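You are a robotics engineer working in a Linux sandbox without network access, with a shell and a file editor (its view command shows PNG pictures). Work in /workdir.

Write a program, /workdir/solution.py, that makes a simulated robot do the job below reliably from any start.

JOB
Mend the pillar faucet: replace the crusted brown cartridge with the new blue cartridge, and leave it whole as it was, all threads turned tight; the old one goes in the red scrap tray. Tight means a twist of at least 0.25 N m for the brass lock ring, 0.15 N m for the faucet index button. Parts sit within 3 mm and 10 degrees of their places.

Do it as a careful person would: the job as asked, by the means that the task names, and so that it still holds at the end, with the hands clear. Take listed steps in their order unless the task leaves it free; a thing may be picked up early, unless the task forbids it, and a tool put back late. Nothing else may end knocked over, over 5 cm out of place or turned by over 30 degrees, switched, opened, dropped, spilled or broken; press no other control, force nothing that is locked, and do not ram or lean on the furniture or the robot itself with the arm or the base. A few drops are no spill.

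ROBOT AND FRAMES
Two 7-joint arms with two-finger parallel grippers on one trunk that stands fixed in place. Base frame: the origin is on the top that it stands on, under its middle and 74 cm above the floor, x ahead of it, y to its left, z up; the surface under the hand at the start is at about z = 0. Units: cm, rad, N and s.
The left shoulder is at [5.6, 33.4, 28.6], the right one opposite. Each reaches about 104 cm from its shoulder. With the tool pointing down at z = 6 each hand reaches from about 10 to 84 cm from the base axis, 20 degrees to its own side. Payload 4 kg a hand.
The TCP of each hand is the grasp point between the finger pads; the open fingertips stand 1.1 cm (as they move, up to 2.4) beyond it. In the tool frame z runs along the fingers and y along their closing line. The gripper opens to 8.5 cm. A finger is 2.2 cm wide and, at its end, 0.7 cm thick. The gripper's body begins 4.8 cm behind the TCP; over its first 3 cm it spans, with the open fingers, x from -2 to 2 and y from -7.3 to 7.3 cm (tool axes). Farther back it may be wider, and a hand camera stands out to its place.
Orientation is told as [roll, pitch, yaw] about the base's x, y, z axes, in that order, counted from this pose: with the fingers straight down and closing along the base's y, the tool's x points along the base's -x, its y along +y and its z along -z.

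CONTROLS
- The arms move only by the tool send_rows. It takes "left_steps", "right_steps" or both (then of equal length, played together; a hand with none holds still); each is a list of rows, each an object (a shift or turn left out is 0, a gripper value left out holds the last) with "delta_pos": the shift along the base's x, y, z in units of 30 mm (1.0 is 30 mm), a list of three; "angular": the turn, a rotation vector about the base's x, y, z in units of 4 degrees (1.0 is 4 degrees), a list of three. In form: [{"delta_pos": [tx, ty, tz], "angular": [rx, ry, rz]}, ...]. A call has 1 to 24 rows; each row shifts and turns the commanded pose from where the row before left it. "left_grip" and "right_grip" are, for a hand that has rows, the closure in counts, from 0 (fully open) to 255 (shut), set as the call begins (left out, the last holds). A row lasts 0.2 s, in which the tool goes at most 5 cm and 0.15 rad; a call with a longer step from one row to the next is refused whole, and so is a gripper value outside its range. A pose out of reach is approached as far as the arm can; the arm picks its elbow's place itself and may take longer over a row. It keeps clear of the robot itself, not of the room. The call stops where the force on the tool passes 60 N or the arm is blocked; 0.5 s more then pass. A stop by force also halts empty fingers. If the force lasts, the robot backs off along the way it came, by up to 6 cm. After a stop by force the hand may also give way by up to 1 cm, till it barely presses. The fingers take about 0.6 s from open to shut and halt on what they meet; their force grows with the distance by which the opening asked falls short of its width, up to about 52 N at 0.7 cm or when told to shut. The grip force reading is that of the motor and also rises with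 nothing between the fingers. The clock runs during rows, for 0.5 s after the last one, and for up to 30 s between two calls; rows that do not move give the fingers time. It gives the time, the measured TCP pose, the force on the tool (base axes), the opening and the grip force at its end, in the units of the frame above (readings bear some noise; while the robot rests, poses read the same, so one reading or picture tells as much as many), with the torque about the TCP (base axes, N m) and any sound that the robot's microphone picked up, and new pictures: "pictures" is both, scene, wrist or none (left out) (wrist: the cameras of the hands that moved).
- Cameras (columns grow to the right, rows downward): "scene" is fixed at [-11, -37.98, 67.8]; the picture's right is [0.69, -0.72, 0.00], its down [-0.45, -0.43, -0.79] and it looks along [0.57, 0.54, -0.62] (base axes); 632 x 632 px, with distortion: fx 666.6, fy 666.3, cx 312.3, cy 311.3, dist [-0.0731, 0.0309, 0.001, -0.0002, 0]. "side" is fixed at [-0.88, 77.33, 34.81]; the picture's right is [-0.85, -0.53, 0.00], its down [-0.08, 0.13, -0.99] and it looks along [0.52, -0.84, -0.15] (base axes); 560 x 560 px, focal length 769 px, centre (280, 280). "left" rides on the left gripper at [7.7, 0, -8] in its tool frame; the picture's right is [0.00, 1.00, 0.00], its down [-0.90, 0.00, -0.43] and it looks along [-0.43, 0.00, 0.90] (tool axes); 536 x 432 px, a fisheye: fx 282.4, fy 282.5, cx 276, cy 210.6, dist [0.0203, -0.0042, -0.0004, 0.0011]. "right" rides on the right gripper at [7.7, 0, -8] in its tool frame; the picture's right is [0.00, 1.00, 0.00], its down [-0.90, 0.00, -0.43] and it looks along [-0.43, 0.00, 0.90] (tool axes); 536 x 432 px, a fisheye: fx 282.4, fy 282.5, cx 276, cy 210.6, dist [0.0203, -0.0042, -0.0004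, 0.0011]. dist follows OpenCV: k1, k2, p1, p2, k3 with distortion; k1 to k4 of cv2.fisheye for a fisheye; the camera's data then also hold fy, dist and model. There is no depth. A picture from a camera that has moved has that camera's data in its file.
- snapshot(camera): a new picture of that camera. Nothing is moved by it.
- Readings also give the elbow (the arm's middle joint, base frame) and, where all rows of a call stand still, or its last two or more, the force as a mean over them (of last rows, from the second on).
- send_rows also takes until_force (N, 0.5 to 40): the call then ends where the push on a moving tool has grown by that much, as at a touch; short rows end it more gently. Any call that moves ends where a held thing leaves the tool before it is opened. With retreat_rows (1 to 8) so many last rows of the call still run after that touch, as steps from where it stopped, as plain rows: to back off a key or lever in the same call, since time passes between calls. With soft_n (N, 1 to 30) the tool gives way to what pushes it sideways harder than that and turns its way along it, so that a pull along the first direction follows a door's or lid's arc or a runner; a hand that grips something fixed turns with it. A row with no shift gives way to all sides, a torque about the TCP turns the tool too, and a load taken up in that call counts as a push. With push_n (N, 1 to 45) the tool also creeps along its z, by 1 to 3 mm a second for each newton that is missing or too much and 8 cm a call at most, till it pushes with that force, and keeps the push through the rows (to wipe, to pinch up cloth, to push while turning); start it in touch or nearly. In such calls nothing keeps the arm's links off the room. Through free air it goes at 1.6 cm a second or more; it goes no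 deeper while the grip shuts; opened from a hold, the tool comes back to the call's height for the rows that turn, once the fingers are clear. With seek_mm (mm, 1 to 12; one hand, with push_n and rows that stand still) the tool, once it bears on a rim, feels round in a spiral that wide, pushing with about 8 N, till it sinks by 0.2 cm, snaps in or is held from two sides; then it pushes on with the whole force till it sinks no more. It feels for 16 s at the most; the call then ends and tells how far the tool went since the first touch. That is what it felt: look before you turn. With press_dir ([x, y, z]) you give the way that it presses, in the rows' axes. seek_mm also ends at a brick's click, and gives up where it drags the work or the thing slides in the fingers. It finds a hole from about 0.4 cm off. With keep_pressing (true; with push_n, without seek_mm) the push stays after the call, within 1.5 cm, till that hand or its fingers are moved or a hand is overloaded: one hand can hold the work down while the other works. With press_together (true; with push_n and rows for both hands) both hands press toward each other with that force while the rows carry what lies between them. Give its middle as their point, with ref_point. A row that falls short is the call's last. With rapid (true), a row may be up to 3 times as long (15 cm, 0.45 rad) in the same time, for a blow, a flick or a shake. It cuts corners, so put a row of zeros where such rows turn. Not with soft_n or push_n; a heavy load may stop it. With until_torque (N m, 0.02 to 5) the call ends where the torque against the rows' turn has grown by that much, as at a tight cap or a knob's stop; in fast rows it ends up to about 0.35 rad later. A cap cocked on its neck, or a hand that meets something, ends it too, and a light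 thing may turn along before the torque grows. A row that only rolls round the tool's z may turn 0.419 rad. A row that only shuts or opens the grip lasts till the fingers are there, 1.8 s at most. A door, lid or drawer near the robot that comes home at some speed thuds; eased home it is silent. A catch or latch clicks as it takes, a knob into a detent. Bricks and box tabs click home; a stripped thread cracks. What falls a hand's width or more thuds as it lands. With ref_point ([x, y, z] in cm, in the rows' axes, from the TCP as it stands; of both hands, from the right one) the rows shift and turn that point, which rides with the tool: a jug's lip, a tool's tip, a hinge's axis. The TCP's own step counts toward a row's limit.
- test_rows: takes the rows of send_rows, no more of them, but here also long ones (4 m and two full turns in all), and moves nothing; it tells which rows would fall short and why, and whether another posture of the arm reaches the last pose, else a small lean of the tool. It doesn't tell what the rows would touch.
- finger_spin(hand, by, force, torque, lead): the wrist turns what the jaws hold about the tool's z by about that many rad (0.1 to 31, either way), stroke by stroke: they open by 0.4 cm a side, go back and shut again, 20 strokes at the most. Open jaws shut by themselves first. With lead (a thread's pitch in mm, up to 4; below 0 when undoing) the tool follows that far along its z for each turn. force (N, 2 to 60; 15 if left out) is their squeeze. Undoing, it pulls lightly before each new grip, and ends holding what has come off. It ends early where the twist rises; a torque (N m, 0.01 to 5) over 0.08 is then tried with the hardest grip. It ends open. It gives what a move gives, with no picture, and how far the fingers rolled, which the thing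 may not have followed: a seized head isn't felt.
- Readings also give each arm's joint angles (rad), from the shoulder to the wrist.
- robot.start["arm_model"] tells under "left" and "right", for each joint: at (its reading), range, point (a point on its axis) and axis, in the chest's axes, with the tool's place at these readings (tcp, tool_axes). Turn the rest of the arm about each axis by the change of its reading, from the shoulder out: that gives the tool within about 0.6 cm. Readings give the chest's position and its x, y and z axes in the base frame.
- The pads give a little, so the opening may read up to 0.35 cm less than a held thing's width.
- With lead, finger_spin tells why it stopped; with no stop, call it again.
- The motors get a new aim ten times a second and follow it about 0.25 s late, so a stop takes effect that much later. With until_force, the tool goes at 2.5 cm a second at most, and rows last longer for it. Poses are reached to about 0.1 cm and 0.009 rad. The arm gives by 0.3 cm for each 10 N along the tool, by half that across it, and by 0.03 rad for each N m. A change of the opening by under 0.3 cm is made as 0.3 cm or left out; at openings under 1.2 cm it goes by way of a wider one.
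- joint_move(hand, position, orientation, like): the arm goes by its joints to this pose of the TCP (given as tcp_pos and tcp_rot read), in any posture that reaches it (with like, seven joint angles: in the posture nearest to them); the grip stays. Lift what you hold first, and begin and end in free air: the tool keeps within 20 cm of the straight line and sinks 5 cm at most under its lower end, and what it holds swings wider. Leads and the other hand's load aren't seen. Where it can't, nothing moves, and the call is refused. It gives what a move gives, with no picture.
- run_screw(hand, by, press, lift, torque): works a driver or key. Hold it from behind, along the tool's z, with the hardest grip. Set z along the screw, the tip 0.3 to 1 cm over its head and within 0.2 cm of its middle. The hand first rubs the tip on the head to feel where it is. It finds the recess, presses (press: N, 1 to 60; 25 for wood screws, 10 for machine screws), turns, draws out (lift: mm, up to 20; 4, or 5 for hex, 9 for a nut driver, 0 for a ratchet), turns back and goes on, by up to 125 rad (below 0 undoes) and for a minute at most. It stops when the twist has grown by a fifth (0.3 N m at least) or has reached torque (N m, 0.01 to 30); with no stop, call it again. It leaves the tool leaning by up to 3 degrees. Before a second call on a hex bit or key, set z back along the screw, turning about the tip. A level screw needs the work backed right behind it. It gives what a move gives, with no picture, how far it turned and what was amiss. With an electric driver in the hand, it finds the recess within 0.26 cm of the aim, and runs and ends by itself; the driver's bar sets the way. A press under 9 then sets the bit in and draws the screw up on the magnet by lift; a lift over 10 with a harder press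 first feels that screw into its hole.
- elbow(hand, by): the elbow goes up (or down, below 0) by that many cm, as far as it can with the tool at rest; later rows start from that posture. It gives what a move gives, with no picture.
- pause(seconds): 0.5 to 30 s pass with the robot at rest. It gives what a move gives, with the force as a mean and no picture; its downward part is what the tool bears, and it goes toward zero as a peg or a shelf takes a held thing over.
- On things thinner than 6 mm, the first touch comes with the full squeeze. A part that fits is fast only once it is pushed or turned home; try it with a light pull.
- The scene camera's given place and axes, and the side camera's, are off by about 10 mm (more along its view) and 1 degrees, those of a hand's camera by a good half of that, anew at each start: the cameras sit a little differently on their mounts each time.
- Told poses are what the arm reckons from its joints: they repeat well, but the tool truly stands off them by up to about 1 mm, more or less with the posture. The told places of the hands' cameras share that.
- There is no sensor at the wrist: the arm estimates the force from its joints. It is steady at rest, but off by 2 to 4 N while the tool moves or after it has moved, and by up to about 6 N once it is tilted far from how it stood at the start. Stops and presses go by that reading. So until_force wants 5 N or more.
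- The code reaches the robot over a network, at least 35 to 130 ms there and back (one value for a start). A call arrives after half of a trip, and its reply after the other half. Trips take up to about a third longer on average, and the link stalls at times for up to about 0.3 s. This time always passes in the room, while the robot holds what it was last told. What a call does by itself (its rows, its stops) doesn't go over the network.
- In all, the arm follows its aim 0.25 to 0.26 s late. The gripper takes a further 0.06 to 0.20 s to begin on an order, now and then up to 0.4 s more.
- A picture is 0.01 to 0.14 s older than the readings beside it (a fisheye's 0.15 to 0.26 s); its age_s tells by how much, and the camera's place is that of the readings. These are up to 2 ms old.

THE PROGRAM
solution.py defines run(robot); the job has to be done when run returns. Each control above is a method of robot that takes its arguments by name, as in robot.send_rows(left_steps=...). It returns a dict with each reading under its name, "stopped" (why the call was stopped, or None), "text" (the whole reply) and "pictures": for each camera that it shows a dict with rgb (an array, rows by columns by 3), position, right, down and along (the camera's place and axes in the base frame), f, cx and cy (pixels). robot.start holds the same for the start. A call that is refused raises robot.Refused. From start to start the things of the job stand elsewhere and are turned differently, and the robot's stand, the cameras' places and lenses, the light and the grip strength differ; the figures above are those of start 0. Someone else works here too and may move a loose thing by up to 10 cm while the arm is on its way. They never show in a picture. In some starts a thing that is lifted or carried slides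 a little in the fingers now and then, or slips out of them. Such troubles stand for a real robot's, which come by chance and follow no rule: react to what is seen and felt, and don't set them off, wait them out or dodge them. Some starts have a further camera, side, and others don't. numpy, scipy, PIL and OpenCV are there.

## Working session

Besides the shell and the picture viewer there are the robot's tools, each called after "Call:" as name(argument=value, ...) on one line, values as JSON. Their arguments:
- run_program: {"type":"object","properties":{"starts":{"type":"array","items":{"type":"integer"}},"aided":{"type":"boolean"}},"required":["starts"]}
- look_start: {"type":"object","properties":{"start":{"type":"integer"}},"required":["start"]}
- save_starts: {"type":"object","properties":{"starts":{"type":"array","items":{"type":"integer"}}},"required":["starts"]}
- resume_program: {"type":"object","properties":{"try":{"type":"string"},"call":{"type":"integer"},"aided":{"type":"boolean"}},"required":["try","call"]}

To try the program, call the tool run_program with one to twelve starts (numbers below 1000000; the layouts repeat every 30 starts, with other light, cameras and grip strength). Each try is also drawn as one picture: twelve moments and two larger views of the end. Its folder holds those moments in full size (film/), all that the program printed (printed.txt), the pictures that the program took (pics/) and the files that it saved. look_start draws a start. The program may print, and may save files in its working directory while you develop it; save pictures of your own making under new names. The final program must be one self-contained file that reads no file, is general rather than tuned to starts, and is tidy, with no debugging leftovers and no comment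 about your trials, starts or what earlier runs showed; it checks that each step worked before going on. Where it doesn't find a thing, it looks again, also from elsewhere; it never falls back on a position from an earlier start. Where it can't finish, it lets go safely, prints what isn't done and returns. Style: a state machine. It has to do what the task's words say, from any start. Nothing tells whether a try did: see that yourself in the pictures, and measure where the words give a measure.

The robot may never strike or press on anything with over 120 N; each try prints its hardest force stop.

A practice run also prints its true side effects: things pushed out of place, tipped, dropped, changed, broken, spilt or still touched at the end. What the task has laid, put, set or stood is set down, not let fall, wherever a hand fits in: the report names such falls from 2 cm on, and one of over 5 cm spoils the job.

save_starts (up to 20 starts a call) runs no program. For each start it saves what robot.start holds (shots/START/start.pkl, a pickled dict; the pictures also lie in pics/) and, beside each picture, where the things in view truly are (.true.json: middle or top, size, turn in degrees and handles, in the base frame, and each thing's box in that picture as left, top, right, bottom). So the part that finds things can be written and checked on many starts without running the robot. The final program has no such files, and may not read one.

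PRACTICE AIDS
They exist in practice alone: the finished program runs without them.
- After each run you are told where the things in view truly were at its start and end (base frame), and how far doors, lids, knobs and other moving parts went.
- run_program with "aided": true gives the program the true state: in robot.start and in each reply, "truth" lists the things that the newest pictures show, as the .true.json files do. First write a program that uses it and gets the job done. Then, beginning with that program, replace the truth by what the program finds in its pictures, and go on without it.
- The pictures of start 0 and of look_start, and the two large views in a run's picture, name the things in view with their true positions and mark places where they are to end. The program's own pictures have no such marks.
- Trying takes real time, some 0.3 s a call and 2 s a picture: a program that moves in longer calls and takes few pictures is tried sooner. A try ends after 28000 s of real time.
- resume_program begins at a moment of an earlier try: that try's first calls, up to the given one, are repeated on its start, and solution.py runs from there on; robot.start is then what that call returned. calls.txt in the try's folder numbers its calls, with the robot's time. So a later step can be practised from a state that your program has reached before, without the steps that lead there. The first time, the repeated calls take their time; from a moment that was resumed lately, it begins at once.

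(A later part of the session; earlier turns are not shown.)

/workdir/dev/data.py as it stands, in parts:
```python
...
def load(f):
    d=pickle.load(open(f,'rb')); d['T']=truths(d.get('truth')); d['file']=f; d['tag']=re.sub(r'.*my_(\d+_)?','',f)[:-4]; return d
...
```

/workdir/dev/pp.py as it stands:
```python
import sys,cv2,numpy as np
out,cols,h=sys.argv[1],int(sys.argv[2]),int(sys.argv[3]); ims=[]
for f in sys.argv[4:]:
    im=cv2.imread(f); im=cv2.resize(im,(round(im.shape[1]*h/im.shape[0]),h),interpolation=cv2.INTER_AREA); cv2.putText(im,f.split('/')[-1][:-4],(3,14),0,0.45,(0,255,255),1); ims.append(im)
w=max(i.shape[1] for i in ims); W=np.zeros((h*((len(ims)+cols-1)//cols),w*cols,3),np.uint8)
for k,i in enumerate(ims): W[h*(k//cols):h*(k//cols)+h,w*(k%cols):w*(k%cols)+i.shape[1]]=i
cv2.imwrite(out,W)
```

Call:
run_program(starts=[84,88,73,74,60,63], aided=true)

```text
start 84: the program ran to its end; ended at 226 s after 148 calls; force stops 5, the hardest at 79 N; side effects: none; picture: runs/034_start84/film.png
truly, at the start (base frame, cm): pillar faucet on its stone block middle [31.8, 9.5, 5.4], turned -101.0 degrees; new blue cartridge middle [20.2, 14.6, 4.8], turned -133.0 degrees; cross handle middle [31.4, 7.6, 12.8], turned -101.0 degrees; faucet bell shroud middle [31.4, 7.6, 10.3], turned -101.0 degrees; faucet index button middle [31.4, 7.6, 14.4], turned -101.0 degrees; red scrap tray top [26.3, -6.6, 1.2], turned -96.0 degrees; red scrap tray middle [26.3, -6.6, 2.0], turned -96.0 degrees; grey work board middle [31.6, 10.0, 0.4], turned -96.0 degrees; faucet leaflet middle [60.6, 8.4, 13.3], turned -89.0 degrees; left sliding door middle [80.0, 17.0, 29.5], slid to 51.9 (shut 0.0, open 51.9)
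truly, at the end (base frame, cm): pillar faucet on its stone block middle [31.8, 9.5, 5.4], turned -101.0 degrees; new blue cartridge middle [20.2, 14.6, 4.8], turned -133.0 degrees; cross handle middle [33.6, 24.4, 1.7], turned -105.0 degrees; faucet bell shroud middle [31.4, 7.6, 10.3], turned -101.0 degrees; faucet index button middle [39.4, -3.4, 1.5], turned -46.0 degrees; crusted brown cartridge middle [31.4, 7.6, 10.7], turned -101.0 degrees; red scrap tray top [26.3, -6.6, 1.2], turned -96.0 degrees; faucet leaflet middle [60.6, 8.4, 13.3], turned -89.0 degrees; grey work board middle [31.6, 10.0, 0.4], turned -96.0 degrees; red scrap tray middle [26.3, -6.6, 2.0], turned -96.0 degrees
truly, parts that move: left sliding door slides from 0 (shut) to 519 (open) mm: 519 at the start, 519 to 519 on the way, 519 at the end
!! TAKE_OFF shroud stopped in row 10 (left hand): the arm w
!! RECOVER shroud the left hand does not get out of the wa
!! RECOVER shroud the left hand does not get out of the wa
!! RECOVER shroud the left hand does not get out of the wa
!! RECOVER shroud the left hand does not get out of the wa
!! RECOVER shroud the left hand does not get out of the wa
!! RECOVER shroud the left hand does not get out of the wa
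!! RECOVER shroud the left hand does not get out of the wa
!! RECOVER shroud the left hand does not get out of the wa
Stopped because the left hand does not get out of the way. Not done: take off the bell shroud, take off the lock ring, take off the old cartridge, fit the new cartridge, fit the lock ring, fit the bell shroud, fit the cross handle, fit the index button.

start 88: the program ran to its end; ended at 227 s after 145 calls; force stops 8, the hardest at 99 N; side effects: none; picture: runs/034_start88/film.png
truly, at the start (base frame, cm): pillar faucet on its stone block middle [35.3, 4.0, 5.4], turned -91.0 degrees; new blue cartridge middle [22.8, 19.1, 4.8], turned -111.0 degrees; cross handle middle [35.3, 2.0, 12.8], turned -91.0 degrees; faucet bell shroud middle [35.3, 2.0, 10.3], turned -91.0 degrees; faucet index button middle [35.3, 2.0, 14.4], turned -91.0 degrees; red scrap tray top [31.2, -14.4, 1.2], turned -89.0 degrees; red scrap tray middle [31.2, -14.4, 2.0], turned -89.0 degrees; faucet leaflet middle [60.7, 2.3, 13.3], turned -87.0 degrees; grey work board middle [34.4, 2.6, 0.4], turned -89.0 degrees; left sliding door middle [80.0, 12.0, 29.5], slid to 51.9 (shut 0.0, open 51.9)
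truly, at the end (base frame, cm): pillar faucet on its stone block middle [35.4, 4.0, 5.4], turned -91.0 degrees; new blue cartridge middle [22.8, 19.1, 4.8], turned -111.0 degrees; cross handle middle [43.1, -10.7, 1.7], turned -75.0 degrees; faucet bell shroud middle [35.3, 2.0, 10.3], turned -91.0 degrees; faucet index button middle [24.8, 8.0, 1.5], turned -65.0 degrees; crusted brown cartridge middle [35.3, 2.0, 10.7], turned -91.0 degrees; red scrap tray top [31.2, -14.5, 1.2], turned -89.0 degrees; grey work board middle [34.4, 2.6, 0.4], turned -89.0 degrees; faucet leaflet middle [60.7, 2.3, 13.3], turned -87.0 degrees; red scrap tray middle [31.2, -14.5, 2.0], turned -89.0 degrees; left sliding door middle [80.0, 12.0, 29.5], slid to 51.9 (shut 0.0, open 51.9)
truly, parts that move: left sliding door slides from 0 (shut) to 519 (open) mm: 519 at the start, 519 to 519 on the way, 519 at the end
!! TAKE_OFF shroud stopped in row 13 (left hand): the force
!! RECOVER shroud the left hand does not get out of the wa
!! RECOVER shroud the left hand does not get out of the wa
!! RECOVER shroud the left hand does not get out of the wa
!! RECOVER shroud the left hand does not get out of the wa
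!! RECOVER shroud the left hand does not get out of the wa
!! RECOVER shroud the left hand does not get out of the wa
!! RECOVER shroud the left hand does not get out of the wa
!! RECOVER shroud the left hand does not get out of the wa
Stopped because the left hand does not get out of the way. Not done: take off the bell shroud, take off the lock ring, take off the old cartridge, fit the new cartridge, fit the lock ring, fit the bell shroud, fit the cross handle, fit the index button.

start 73: the program ran to its end; ended at 430 s after 221 calls; force stops 0; side effects: none; picture: runs/034_start73/film.png
truly, at the start (base frame, cm): pillar faucet on its stone block middle [18.9, -0.8, 5.4], turned -83.0 degrees; new blue cartridge middle [16.7, 12.0, 4.8], turned 38.0 degrees; cross handle middle [19.1, -2.7, 12.8], turned -83.0 degrees; faucet bell shroud middle [19.1, -2.7, 10.3], turned -83.0 degrees; faucet index button middle [19.1, -2.7, 14.4], turned -83.0 degrees; red scrap tray top [21.0, -17.7, 1.2], turned -87.0 degrees; left sliding door middle [70.0, 2.0, 29.5], slid to 51.9 (shut 0.0, open 51.9); faucet leaflet middle [51.1, -9.3, 13.3], turned -91.0 degrees; red scrap tray middle [21.0, -17.7, 2.0], turned -87.0 degrees
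truly, at the end (base frame, cm): pillar faucet on its stone block middle [18.9, -0.9, 5.4], turned -83.0 degrees; new blue cartridge middle [16.7, 12.0, 4.8], turned 38.0 degrees; cross handle middle [32.6, -8.6, 1.7], turned -45.0 degrees; brass lock ring middle [27.3, 14.3, 1.7], turned -65.0 degrees; faucet bell shroud middle [30.9, 6.5, 2.3], turned 171.0 degrees; faucet index button middle [30.1, -0.6, 1.5], turned -66.0 degrees; crusted brown cartridge middle [22.5, -15.9, 5.2], turned -100.0 degrees; red scrap tray top [21.0, -17.7, 1.2], turned -87.0 degrees; red scrap tray middle [21.0, -17.7, 2.0], turned -87.0 degrees; grey work board middle [23.7, -0.6, 0.4], turned -87.0 degrees; faucet leaflet middle [51.1, -9.3, 13.3], turned -91.0 degrees
truly, parts that move: left sliding door slides from 0 (shut) to 519 (open) mm: 519 at the start, 519 to 519 on the way, 519 at the end

start 74: the program ran to its end; ended at 240 s after 149 calls; force stops 8, the hardest at 104 N; side effects: none; picture: runs/034_start74/film.png
truly, at the start (base frame, cm): pillar faucet on its stone block middle [34.6, -6.9, 5.4], turned -90.0 degrees; new blue cartridge middle [25.8, 15.4, 4.8], turned 132.0 degrees; cross handle middle [34.6, -8.9, 12.8], turned -90.0 degrees; faucet bell shroud middle [34.6, -8.9, 10.3], turned -90.0 degrees; faucet index button middle [34.6, -8.9, 14.4], turned -90.0 degrees; red scrap tray top [28.5, -22.1, 1.2], turned -94.0 degrees; left sliding door middle [80.0, 2.0, 29.5], slid to 51.9 (shut 0.0, open 51.9); faucet leaflet middle [61.9, -7.8, 13.3], turned -91.0 degrees; grey work board middle [33.0, -5.4, 0.4], turned -94.0 degrees
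truly, at the end (base frame, cm): pillar faucet on its stone block middle [34.6, -6.9, 5.4], turned -90.0 degrees; new blue cartridge middle [25.8, 15.4, 4.8], turned 132.0 degrees; cross handle middle [35.2, 8.0, 1.7], turned -135.0 degrees; faucet bell shroud middle [34.6, -8.9, 10.3], turned -90.0 degrees; faucet index button middle [23.1, -8.2, 1.5], turned -42.0 degrees; crusted brown cartridge middle [34.6, -8.9, 10.7], turned -90.0 degrees; red scrap tray top [28.5, -22.1, 1.2], turned -94.0 degrees; grey work board middle [33.0, -5.4, 0.4], turned -94.0 degrees; faucet leaflet middle [61.9, -7.8, 13.3], turned -91.0 degrees; red scrap tray middle [28.5, -22.1, 2.0], turned -94.0 degrees; left sliding door middle [80.0, 2.0, 29.5], slid to 51.9 (shut 0.0, open 51.9)
truly, parts that move: left sliding door slides from 0 (shut) to 519 (open) mm: 519 at the start, 519 to 519 on the way, 519 at the end
!! TAKE_OFF shroud stopped in row 12 (left hand): the arm w
!! RECOVER shroud the left hand does not get out of the wa
!! RECOVER shroud the left hand does not get out of the wa
!! RECOVER shroud the left hand does not get out of the wa
!! RECOVER shroud the left hand does not get out of the wa
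!! RECOVER shroud the left hand does not get out of the wa
!! RECOVER shroud the left hand does not get out of the wa
!! RECOVER shroud the left hand does not get out of the wa
!! RECOVER shroud the left hand does not get out of the wa
Stopped because the left hand does not get out of the way. Not done: take off the bell shroud, take off the lock ring, take off the old cartridge, fit the new cartridge, fit the lock ring, fit the bell shroud, fit the cross handle, fit the index button.

start 60: the program ran to its end; ended at 211 s after 145 calls; force stops 7, the hardest at 94 N; side effects: none; picture: runs/034_start60/film.png
truly, at the start (base frame, cm): pillar faucet on its stone block middle [38.1, 8.5, 5.4], turned -96.0 degrees; new blue cartridge middle [26.8, 4.0, 4.8], turned -164.0 degrees; cross handle middle [37.9, 6.5, 12.8], turned -96.0 degrees; faucet bell shroud middle [37.9, 6.5, 10.3], turned -96.0 degrees; faucet index button middle [37.9, 6.5, 14.4], turned -96.0 degrees; red scrap tray top [30.6, -9.4, 1.2], turned -90.0 degrees; red scrap tray middle [30.6, -9.4, 2.0], turned -90.0 degrees; grey work board middle [34.2, 7.6, 0.4], turned -90.0 degrees; faucet leaflet middle [61.1, 4.4, 13.3], turned -92.0 degrees; left sliding door middle [80.0, 7.0, 29.5], slid to 51.9 (shut 0.0, open 51.9)
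truly, at the end (base frame, cm): pillar faucet on its stone block middle [38.1, 8.5, 5.4], turned -96.0 degrees; new blue cartridge middle [26.8, 4.0, 4.8], turned -164.0 degrees; cross handle middle [25.8, 15.1, 1.7], turned -75.0 degrees; faucet bell shroud middle [37.9, 6.5, 10.3], turned -96.0 degrees; faucet index button middle [42.4, -5.2, 1.5], turned -151.0 degrees; crusted brown cartridge middle [37.9, 6.5, 10.7], turned -96.0 degrees; red scrap tray top [30.6, -9.4, 1.2], turned -90.0 degrees; grey work board middle [34.2, 7.5, 0.4], turned -90.0 degrees; faucet leaflet middle [61.1, 4.4, 13.3], turned -92.0 degrees; red scrap tray middle [30.6, -9.4, 2.0], turned -90.0 degrees; left sliding door middle [80.0, 7.0, 29.5], slid to 51.9 (shut 0.0, open 51.9)
truly, parts that move: left sliding door slides from 0 (shut) to 519 (open) mm: 519 at the start, 519 to 519 on the way, 519 at the end
!! TAKE_OFF shroud stopped in row 12 (left hand): the arm w
!! RECOVER shroud the left hand does not get out of the wa
!! RECOVER shroud the left hand does not get out of the wa
!! RECOVER shroud the left hand does not get out of the wa
!! RECOVER shroud the left hand does not get out of the wa
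!! RECOVER shroud the left hand does not get out of the wa
!! RECOVER shroud the left hand does not get out of the wa
!! RECOVER shroud the left hand does not get out of the wa
!! RECOVER shroud the left hand does not get out of the wa
Stopped because the left hand does not get out of the way. Not done: take off the bell shroud, take off the lock ring, take off the old cartridge, fit the new cartridge, fit the lock ring, fit the bell shroud, fit the cross handle, fit the index button.

start 63: the program ran to its end; ended at 205 s after 144 calls; force stops 6, the hardest at 82 N; side effects: none; picture: runs/034_start63/film.png
truly, at the start (base frame, cm): pillar faucet on its stone block middle [32.9, 11.3, 5.4], turned -115.0 degrees; new blue cartridge middle [23.4, 26.8, 4.8], turned 47.0 degrees; cross handle middle [32.0, 9.5, 12.8], turned -115.0 degrees; faucet bell shroud middle [32.0, 9.5, 10.3], turned -115.0 degrees; faucet index button middle [32.0, 9.5, 14.4], turned -115.0 degrees; red scrap tray top [26.5, -4.9, 1.2], turned -95.0 degrees; red scrap tray middle [26.5, -4.9, 2.0], turned -95.0 degrees; faucet leaflet middle [61.2, 15.4, 13.3], turned -88.0 degrees; grey work board middle [31.5, 11.8, 0.4], turned -95.0 degrees; left sliding door middle [80.0, 17.0, 29.5], slid to 51.9 (shut 0.0, open 51.9)
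truly, at the end (base frame, cm): pillar faucet on its stone block middle [32.8, 11.3, 5.4], turned -115.0 degrees; new blue cartridge middle [23.3, 26.8, 4.8], turned 47.0 degrees; cross handle middle [39.7, -1.5, 1.7], turned -45.0 degrees; faucet bell shroud middle [32.0, 9.5, 10.3], turned -115.0 degrees; faucet index button middle [23.1, 15.9, 1.5], turned -94.0 degrees; crusted brown cartridge middle [32.0, 9.5, 10.7], turned -115.0 degrees; red scrap tray top [26.5, -4.9, 1.2], turned -95.0 degrees; faucet leaflet middle [61.2, 15.4, 13.3], turned -88.0 degrees; grey work board middle [31.5, 11.8, 0.4], turned -95.0 degrees; red scrap tray middle [26.5, -4.9, 2.0], turned -95.0 degrees; left sliding door middle [80.0, 17.0, 29.5], slid to 51.9 (shut 0.0, open 51.9)
truly, parts that move: left sliding door slides from 0 (shut) to 519 (open) mm: 519 at the start, 519 to 519 on the way, 519 at the end
!! TAKE_OFF shroud stopped in row 12 (left hand): the arm w
!! RECOVER shroud the left hand does not get out of the wa
!! RECOVER shroud the left hand does not get out of the wa
!! RECOVER shroud the left hand does not get out of the wa
!! RECOVER shroud the left hand does not get out of the wa
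!! RECOVER shroud the left hand does not get out of the wa
!! RECOVER shroud the left hand does not get out of the wa
!! RECOVER shroud the left hand does not get out of the wa
!! RECOVER shroud the left hand does not get out of the wa
Stopped because the left hand does not get out of the way. Not done: take off the bell shroud, take off the lock ring, take off the old cartridge, fit the new cartridge, fit the lock ring, fit the bell shroud, fit the cross handle, fit the index button.
```

```bash
cd /workdir && for s in 84 74; do echo "--- $s"; awk '/== take_off_shroud/{f=1} f' runs/034_start$s/my_log.txt | head -34 | cut -c1-220; done
```

```text
--- 84
== take_off_shroud
[168.4] r n=4 d=[0.0 0.0 12.9] w=0.00 o=None: p=[33.55 24.43 19.5] rot=[0.002 0.005 -1.039] F=[1.1 1.1 1.5] Tz=0.01 w=6.4 gf=0.0 j7=1.023 e=[20 -4 55]
[170.3] r n=6 d=[-2.09 -16.76 0.0] w=0.80 o=6.8: p=[31.41 7.64 19.46] rot=[0.004 0.002 -0.244] F=[0.6 0.3 1.2] Tz=-0.02 w=6.72 gf=0.2 j7=1.845 e=[18 -17 65]
[171.5] r n=3 d=[0.0 0.0 0.0] w=0.00 o=None: p=[31.4 7.68 19.45] rot=[0.0 0.002 -0.248] F=[0.8 1.1 1.2] Tz=-0.04 w=6.72 gf=0.1 j7=1.841 e=[18 -17 65]
   look 11
     find faucet [31.4   7.65] 1.38 fit 0.75 
   faucet [31.42  7.66] -101.0
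[172.5] r n=1 d=[0.02 0.01 0.0] w=0.00 o=None: p=[31.4 7.68 19.46] rot=[0.0 0.002 -0.248] F=[0.8 1.1 1.2] Tz=-0.05 w=6.72 gf=0.0 j7=1.841 e=[18 -17 65]
[173.3] r n=1 d=[0.0 0.0 0.0] w=0.00 o=None: p=[31.4 7.68 19.46] rot=[0.0 0.002 -0.248] F=[0.8 1.2 1.2] Tz=-0.04 w=6.72 gf=0.0 j7=1.841 e=[18 -17 65]
[177.0] r n=15 d=[0.0 0.0 -7.15] w=0.00 o=None: p=[31.4 7.64 12.25] rot=[0.0 0.002 -0.248] F=[1.4 0.3 1.0] Tz=-0.02 w=6.72 gf=0.1 j7=1.84 e=[20 -14 63]
[178.4] r n=4 d=[0.0 0.0 -1.2] w=0.00 o=None: p=[31.41 7.68 11.08] rot=[0.0 0.002 -0.248] F=[-0.4 0.4 1.4] Tz=0.05 w=6.72 gf=0.0 j7=1.838 e=[20 -13 63]
   hold [0.8, -0.4, 0.8, -1.2]
[182.7] l n=9 d=[0.0 0.0 0.0] w=3.62 o=0.0: p=[35.9 60.06 36.02] rot=[0.002 -0.004 -2.662] F=[1.8 0.1 1.5] Tz=-0.1 w=0.0 gf=38.0 j7=0.421 e=[16 36 69]
[186.7] l n=13 d=[7.91 -43.82 -18.2] w=-0.00 o=None: p=[43.92 16.36 17.8] rot=[0.0 -0.607 -2.665] F=[2.2 -1.6 0.6] Tz=-0.37 w=0.0 gf=38.6 j7=-0.368 e=[33 24 60]
[189.2] l n=24 d=[-6.01 -3.12 -9.9] w=-0.00 o=None: p=[42.04 15.24 14.87] rot=[0.009 -0.605 -2.67] F=[2.5 -0.9 0.9] Tz=-0.44 w=0.0 gf=37.9 j7=-0.346 e=[33 23 60]
     | the left wrist leant on something, up to 33 N
     | stops so far: 1
     | stopped in row 10 (left hand): the arm was blocked (hand on something outside); the commanded pose is now the measured one
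!! TAKE_OFF shroud stopped in row 10 (left hand): the arm was blocked (hand on something outside); the commanded pose is now the measured one
== recover_shroud
[190.4] r n=3 d=[0.0 0.0 0.0] w=0.00 o=None: p=[31.42 7.69 11.08] rot=[0.0 0.002 -0.248] F=[-0.5 0.5 1.3] Tz=0.06 w=6.72 gf=0.2 j7=1.836 e=[20 -13 63]
     | the left wrist leant on something, up to 4 N
     | stops so far: 1
   look 12
[191.4] r n=1 d=[0.0 0.0 0.0] w=0.00 o=6.8: p=[31.42 7.69 11.08] rot=[0.0 0.002 -0.248] F=[-0.5 0.5 1.3] Tz=0.04 w=6.72 gf=0.1 j7=1.836 e=[20 -13 63]
     | the left wrist leant on something, up to 4 N
     | stops so far: 1
[193.2] l n=6 d=[6.03 3.2 9.87] w=-0.00 o=None: p=[47.49 18.13 24.29] rot=[0.007 -0.59 -2.667] F=[-14.1 -4.5 -7.5] Tz=-0.06 w=0.0 gf=37.9 j7=-0.424 e=[33 26 60]
     | the left wrist leant on something, up to 8 N
     | stops so far: 1
[194.6] l n=3 d=[-0.0 -0.0 8.26] w=-0.00 o=None: p=[46.04 17.92 26.29] rot=[-0.077 -0.723 -2.581] F=[-1.0 0.1 0.9] Tz=0.08 w=0.08 gf=0.8 j7=-0.506 e=[35 26 59]
     | stops so far: 2, the hardest at 65 N
     | stopped in row 3 (left hand): the force on the tool passed its limit at 65 N (the readings are from after the stop); the commanded pose is now the mea
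!! RECOVER shroud the left hand does not get out of the way
--- 74
== take_off_shroud
[178.5] r n=4 d=[0.0 0.0 12.9] w=-0.00 o=None: p=[35.25 8.02 19.49] rot=[-0.002 -0.003 -1.574] F=[1.9 0.5 -1.8] Tz=-0.13 w=6.44 gf=0.1 j7=0.443 e=[24 -18 64]
[181.1] r n=10 d=[-0.56 -16.95 0.0] w=1.32 o=6.8: p=[34.65 -8.88 19.51] rot=[0.0 -0.005 -0.246] F=[1.2 0.7 -2.3] Tz=-0.19 w=6.72 gf=0.1 j7=1.869 e=[21 -32 68]
[182.3] r elbow: p=[34.65 -8.84 19.48] rot=[-0.004 -0.004 -0.25] F=[2.6 0.6 -1.1] Tz=-0.22 w=6.72 gf=0.0 j7=1.962 e=[20 -30 68]
[183.5] r n=3 d=[0.0 0.0 0.0] w=0.00 o=None: p=[34.66 -8.84 19.48] rot=[-0.004 -0.004 -0.25] F=[2.6 0.6 -1.1] Tz=-0.23 w=6.72 gf=0.0 j7=1.962 e=[20 -30 68]
   look 11
     find faucet [34.7  -8.86] 1.58 fit 0.77 
   faucet [34.69 -8.88] -89.6
[184.4] r n=1 d=[0.04 -0.04 0.02] w=-0.00 o=None: p=[34.7 -8.92 19.47] rot=[-0.004 -0.004 -0.25] F=[1.3 1.4 -0.7] Tz=-0.15 w=6.72 gf=0.0 j7=1.963 e=[20 -30 68]
[185.2] r n=1 d=[0.0 0.0 0.0] w=-0.00 o=None: p=[34.7 -8.91 19.49] rot=[-0.004 -0.004 -0.25] F=[1.3 1.4 -0.6] Tz=-0.16 w=6.72 gf=0.0 j7=1.963 e=[19 -30 68]
[188.8] r n=15 d=[0.0 0.0 -7.15] w=-0.00 o=None: p=[34.7 -8.9 12.26] rot=[-0.004 -0.004 -0.25] F=[1.9 0.3 0.6] Tz=0.09 w=6.72 gf=0.1 j7=1.864 e=[24 -27 66]
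[190.2] r n=4 d=[0.0 0.0 -1.2] w=-0.00 o=None: p=[34.68 -8.9 11.08] rot=[-0.004 -0.004 -0.25] F=[-0.1 0.6 -0.3] Tz=0.01 w=6.72 gf=0.1 j7=1.845 e=[25 -27 66]
   hold [0.8, -0.5, 0.8, -1.9]
[193.9] l n=10 d=[0.0 0.0 0.0] w=3.82 o=0.0: p=[36.12 59.79 36.04] rot=[0.004 0.003 -2.461] F=[-0.2 1.2 1.5] Tz=-0.02 w=0.0 gf=32.2 j7=0.326 e=[19 34 69]
[198.6] l n=16 d=[9.24 -58.05 -18.2] w=-0.00 o=None: p=[45.28 1.83 17.76] rot=[0.002 -0.6 -2.462] F=[-0.4 2.1 1.2] Tz=0.1 w=0.0 gf=32.2 j7=-0.625 e=[31 14 57]
[200.1] l elbow: p=[45.3 1.88 17.84] rot=[0.002 -0.6 -2.462] F=[1.4 -0.7 -0.9] Tz=-0.16 w=0.0 gf=32.0 j7=-0.745 e=[32 19 58]
[202.9] l n=24 d=[-5.14 -4.05 -9.59] w=-0.00 o=None: p=[43.24 0.14 14.14] rot=[0.007 -0.6 -2.468] F=[0.6 0.3 0.0] Tz=-0.08 w=0.0 gf=32.1 j7=-0.712 e=[32 18 58]
     | the left forearm leant on something, up to 34 N
     | stops so far: 1
     | stopped in row 12 (left hand): the arm was blocked (forearm on something outside); the commanded pose is now the measured one
!! TAKE_OFF shroud stopped in row 12 (left hand): the arm was blocked (forearm on something outside); the commanded pose is now the measured one
== recover_shroud
[204.1] r n=3 d=[0.0 0.0 0.0] w=0.00 o=None: p=[34.69 -8.9 11.13] rot=[-0.004 -0.004 -0.25] F=[0.5 1.3 -1.0] Tz=0.01 w=6.72 gf=0.1 j7=1.847 e=[25 -27 66]
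     | the left forearm leant on something, up to 11 N
     | stops so far: 1
   look 12
[205.0] r n=1 d=[0.0 0.0 0.0] w=0.00 o=6.8: p=[34.69 -8.9 11.13] rot=[-0.004 -0.004 -0.25] F=[0.5 1.3 -1.0] Tz=0.01 w=6.72 gf=0.0 j7=1.847 e=[25 -27 66]
     | the left forearm leant on something, up to 11 N
     | stops so far: 1
[206.8] l n=6 d=[5.24 4.29 9.9] w=-0.00 o=None: p=[48.44 4.48 23.93] rot=[0.01 -0.594 -2.466] F=[-0.8 -2.0 -1.5] Tz=-0.18 w=0.0 gf=32.2 j7=-0.799 e=[32 21 59]
     | the left forearm leant on something, up to 19 N
     | stops so far: 1
[207.7] l n=3 d=[-0.0 0.0 8.96] w=0.00 o=None: p=[48.44 4.48 24.47] rot=[0.012 -0.604 -2.461] F=[-0.7 -0.1 -1.3] Tz=-0.02 w=0.0 gf=0.1 j7=-0.806 e=[32 21 59]
     | stops so far: 2, the hardest at 60 N
```

View /workdir/runs/034_start74/film.png

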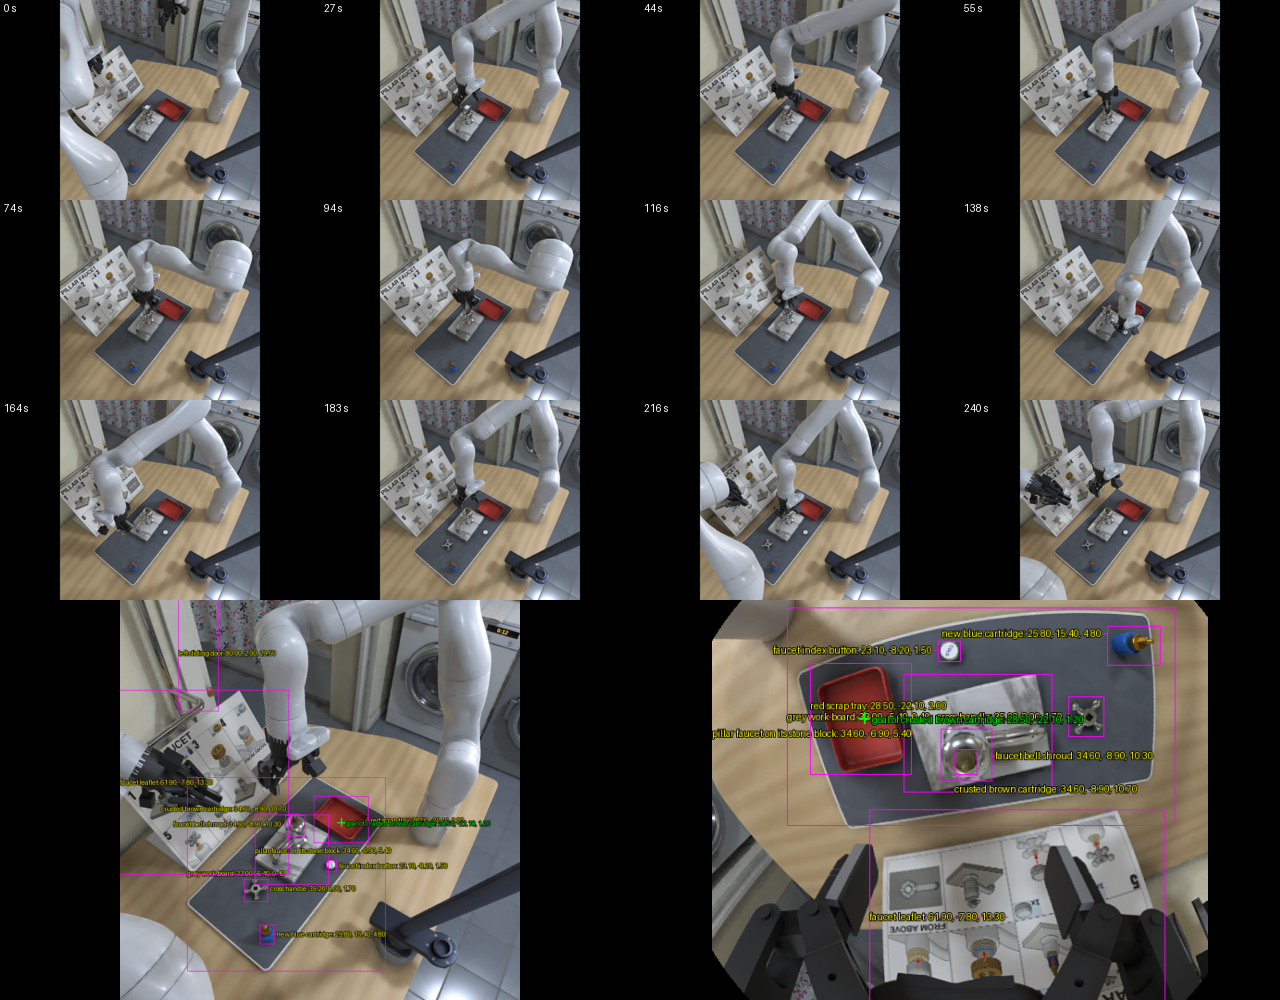

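```bash
cd /workdir && ls runs/034_start74/ runs/034_start74/film runs/034_start74/pics | head -60; for s in 84 88 74 60 63 73; do python - <<E
import json,glob
for f in sorted(glob.glob('runs/034_start$s/pics/000_s*.json')):
    d=json.load(open(f)); print($s, f[-14:], d.get('position'), d.get('along'))
E
done
```

```text
runs/034_start74/:
calls.txt
film
film.png
my_000_survey_button.pkl
my_001_survey_button.pkl
my_002_survey_button.pkl
my_003_survey_button.pkl
my_004_survey_button.pkl
my_005_take_off_button.pkl
my_006_put_away_button.pkl
my_007_put_away_button.pkl
my_008_take_off_handle.pkl
my_009_put_away_handle.pkl
my_010_put_away_handle.pkl
my_011_take_off_shroud.pkl
my_012_recover_shroud.pkl
my_013_recover_shroud.pkl
my_014_recover_shroud.pkl
my_015_recover_shroud.pkl
my_016_recover_shroud.pkl
my_017_recover_shroud.pkl
my_018_recover_shroud.pkl
my_019_recover_shroud.pkl
my_020_give_up_shroud.pkl
my_log.txt
pics
printed.txt
solution.py

runs/034_start74/film:
00_0s.png
01_27s.png
02_44s.png
03_55s.png
04_74s.png
05_94s.png
06_116s.png
07_138s.png
08_164s.png
09_183s.png
10_216s.png
11_240s.png

runs/034_start74/pics:
000_left.json
000_left.png
000_right.json
000_right.png
000_scene.json
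000_scene.png
000_side.json
000_side.png
010_right.json
010_right.png
014_right.json
014_right.png
019_right.json
019_right.png
024_right.json
84 000_scene.json [27.3, 55.5, 81.02] [0.011, -0.6066, -0.795]
84 /000_side.json [-21.43, 147.67, 54.38] [0.3189, -0.9231, -0.215]
88 000_scene.json [16.89, -59.99, 63.13] [0.2641, 0.7468, -0.6103]
88 /000_side.json [-7.78, -134.85, 73.13] [0.2649, 0.8903, -0.3705]
74 000_scene.json [2.52, 30.05, 85.45] [0.3384, -0.523, -0.7823]
74 /000_side.json [11.55, 66.28, 34.82] [0.3448, -0.9121, -0.2216]
60 000_scene.json [3.8, 47.7, 78.13] [0.3203, -0.6098, -0.725]
60 /000_side.json [8.9, -66.55, 42.74] [0.3949, 0.8571, -0.3307]
63 000_scene.json [-4.17, 47.48, 83.2] [0.397, -0.4737, -0.7861]
63 /000_side.json [-18.9, 113.39, 39.79] [0.4111, -0.8956, -0.1701]
73 000_scene.json [34.71, 47.32, 74.72] [-0.1023, -0.6685, -0.7366]
73 /000_side.json [1.57, -7.02, 96.07] [0.2645, -0.0265, -0.964]
```

```bash
cd /workdir && for s in 88 60 63 73; do echo "--- $s"; awk '/== take_off_shroud/{f=1} f' runs/034_start$s/my_log.txt | grep -A9 -m1 "hold " | cut -c1-200; done
```

```text
--- 88
   hold [0.8, -0.7, 0.8, -1.7]
[184.9] l n=10 d=[0.0 0.0 0.0] w=3.79 o=0.0: p=[35.94 60.05 35.98] rot=[-0.002 -0.002 -2.489] F=[0.5 -1.9 -1.0] Tz=-0.02 w=0.0 gf=39.1 j7=0.295 e=[17 35 69]
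[188.4] l n=13 d=[10.14 -47.42 -18.2] w=-0.00 o=None: p=[45.75 13.59 18.19] rot=[-0.011 -0.59 -2.482] F=[0.8 0.0 1.9] Tz=0.04 w=0.05 gf=0.8 j7=-0.463 e=[32 21 59]
     | the left wrist leant on something, up to 18 N
     | stops so far: 1, the hardest at 60 N
     | stopped in row 13 (left hand): the force on the tool passed its limit at 60 N (the readings are from after the stop); the commanded pose is now the me
!! TAKE_OFF shroud stopped in row 13 (left hand): the force on the tool passed its limit at 60 N (the readings are from after the stop); the commanded pose is now the measured one
== recover_shroud
[189.6] r n=3 d=[0.0 0.0 0.0] w=0.00 o=None: p=[35.38 2.06 11.16] rot=[-0.002 0.0 -0.251] F=[0.8 1.0 1.9] Tz=0.06 w=6.72 gf=0.0 j7=1.773 e=[26 -19 63]
     | the left wrist leant on something, up to 10 N
--- 60
   hold [-2.5, -4.0, -0.3, -4.8]
[174.9] l n=10 d=[0.0 0.0 0.0] w=3.95 o=0.0: p=[35.93 60.08 35.97] rot=[-0.004 0.007 -2.333] F=[0.8 -0.5 1.0] Tz=0.03 w=0.0 gf=31.8 j7=0.192 e=[18 34 69]
[178.1] l n=12 d=[12.23 -42.32 -18.2] w=0.00 o=None: p=[47.46 19.72 18.94] rot=[-0.007 -0.576 -2.326] F=[1.2 0.5 2.3] Tz=0.23 w=0.0 gf=32.3 j7=-0.401 e=[33 22 59]
     | the left wrist leant on something, up to 53 N
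     | hardest press of base, trunk or arm so far: 47 N
     | stops so far: 1
     | stopped in row 12 (left hand): the arm was blocked (hand on something outside); the commanded pose is now the measured one
!! TAKE_OFF shroud stopped in row 12 (left hand): the arm was blocked (hand on something outside); the commanded pose is now the measured one
== recover_shroud
[179.2] r n=3 d=[0.0 0.0 0.0] w=0.00 o=None: p=[37.87 6.43 11.11] rot=[0.004 -0.002 -0.25] F=[-0.7 0.8 1.5] Tz=0.0 w=6.72 gf=0.3 j7=1.852 e=[26 -15 61]
--- 63
   hold [-2.1, -2.8, -0.6, -2.5]
[169.9] l n=9 d=[0.0 0.0 0.0] w=3.62 o=0.0: p=[36.0 60.1 35.99] rot=[0.002 0.0 -2.66] F=[0.6 -1.6 -1.5] Tz=0.02 w=0.0 gf=40.6 j7=0.403 e=[16 36 69]
[173.0] l n=12 d=[9.21 -43.28 -18.2] w=-0.00 o=None: p=[44.75 18.17 18.54] rot=[-0.007 -0.587 -2.661] F=[0.5 -3.5 -1.5] Tz=-0.17 w=0.0 gf=39.8 j7=-0.372 e=[33 25 60]
     | the left wrist leant on something, up to 40 N
     | stops so far: 1
     | stopped in row 12 (left hand): the arm was blocked; the commanded pose is now the measured one
!! TAKE_OFF shroud stopped in row 12 (left hand): the arm was blocked; the commanded pose is now the measured one
== recover_shroud
[174.2] r n=3 d=[0.0 0.0 0.0] w=0.00 o=None: p=[31.86 9.35 11.12] rot=[0.003 0.0 -0.249] F=[-0.5 0.8 0.9] Tz=0.12 w=6.81 gf=0.1 j7=1.777 e=[22 -13 62]
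     | the left wrist leant on something, up to 15 N
--- 73
   hold [0.8, 0.8, 0.8, 0.9]
[184.0] l n=9 d=[0.0 0.0 0.0] w=3.69 o=0.0: p=[36.03 59.99 36.05] rot=[-0.002 -0.002 -2.597] F=[-0.1 1.6 2.3] Tz=-0.04 w=0.0 gf=28.9 j7=0.374 e=[16 35 69]
[187.6] l n=14 d=[-6.18 -52.52 -18.2] w=0.00 o=None: p=[29.77 7.4 17.82] rot=[-0.003 -0.597 -2.599] F=[2.5 0.7 1.2] Tz=0.17 w=0.0 gf=29.3 j7=-0.55 e=[23 22 66]
[193.0] l n=24 d=[-5.81 -3.49 -9.9] w=-0.00 o=None: p=[24.08 3.91 8.0] rot=[0.002 -0.597 -2.599] F=[3.8 3.2 2.4] Tz=0.39 w=0.0 gf=28.5 j7=-0.403 e=[26 17 62]
[194.5] l n=4 d=[-0.97 -0.58 -1.65] w=0.00 o=None: p=[23.04 3.3 6.38] rot=[0.002 -0.597 -2.599] F=[2.5 0.0 2.4] Tz=-0.02 w=0.0 gf=29.4 j7=-0.372 e=[27 16 61]
[196.4] l n=10 d=[0.0 0.0 -2.0] w=0.00 o=None: p=[23.17 3.33 5.6] rot=[0.002 -0.597 -2.599] F=[3.3 0.7 4.0] Tz=0.05 w=0.0 gf=28.8 j7=-0.354 e=[28 16 61]
     | stopped in row 7 (left hand): the force on the tool changed by as much as was asked; the commanded pose now lies on the row's line, as far along as th
[198.4] l n=7 d=[0.0 0.0 -0.7] w=0.00 o=None: p=[23.15 3.3 5.59] rot=[0.003 -0.601 -2.601] F=[1.9 3.1 20.4] Tz=-0.06 w=0.0 gf=28.7 j7=-0.349 e=[28 16 60]
[199.7] r n=3 d=[0.0 0.0 0.0] w=0.00 o=None: p=[19.16 -2.68 11.18] rot=[-0.002 0.005 -0.253] F=[0.5 0.0 0.1] Tz=0.05 w=6.8 gf=0.0 j7=1.412 e=[18 -22 67]
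   look 12
```

```bash
cd /workdir && python dev/pp.py v/a.png 3 440 runs/034_start74/pics/000_side.png runs/034_start84/pics/000_side.png runs/034_start88/pics/000_side.png runs/034_start88/film/10_*.png runs/034_start60/film/10_*.png runs/034_start63/pics/000_side.png
```

```text
(no output)
```

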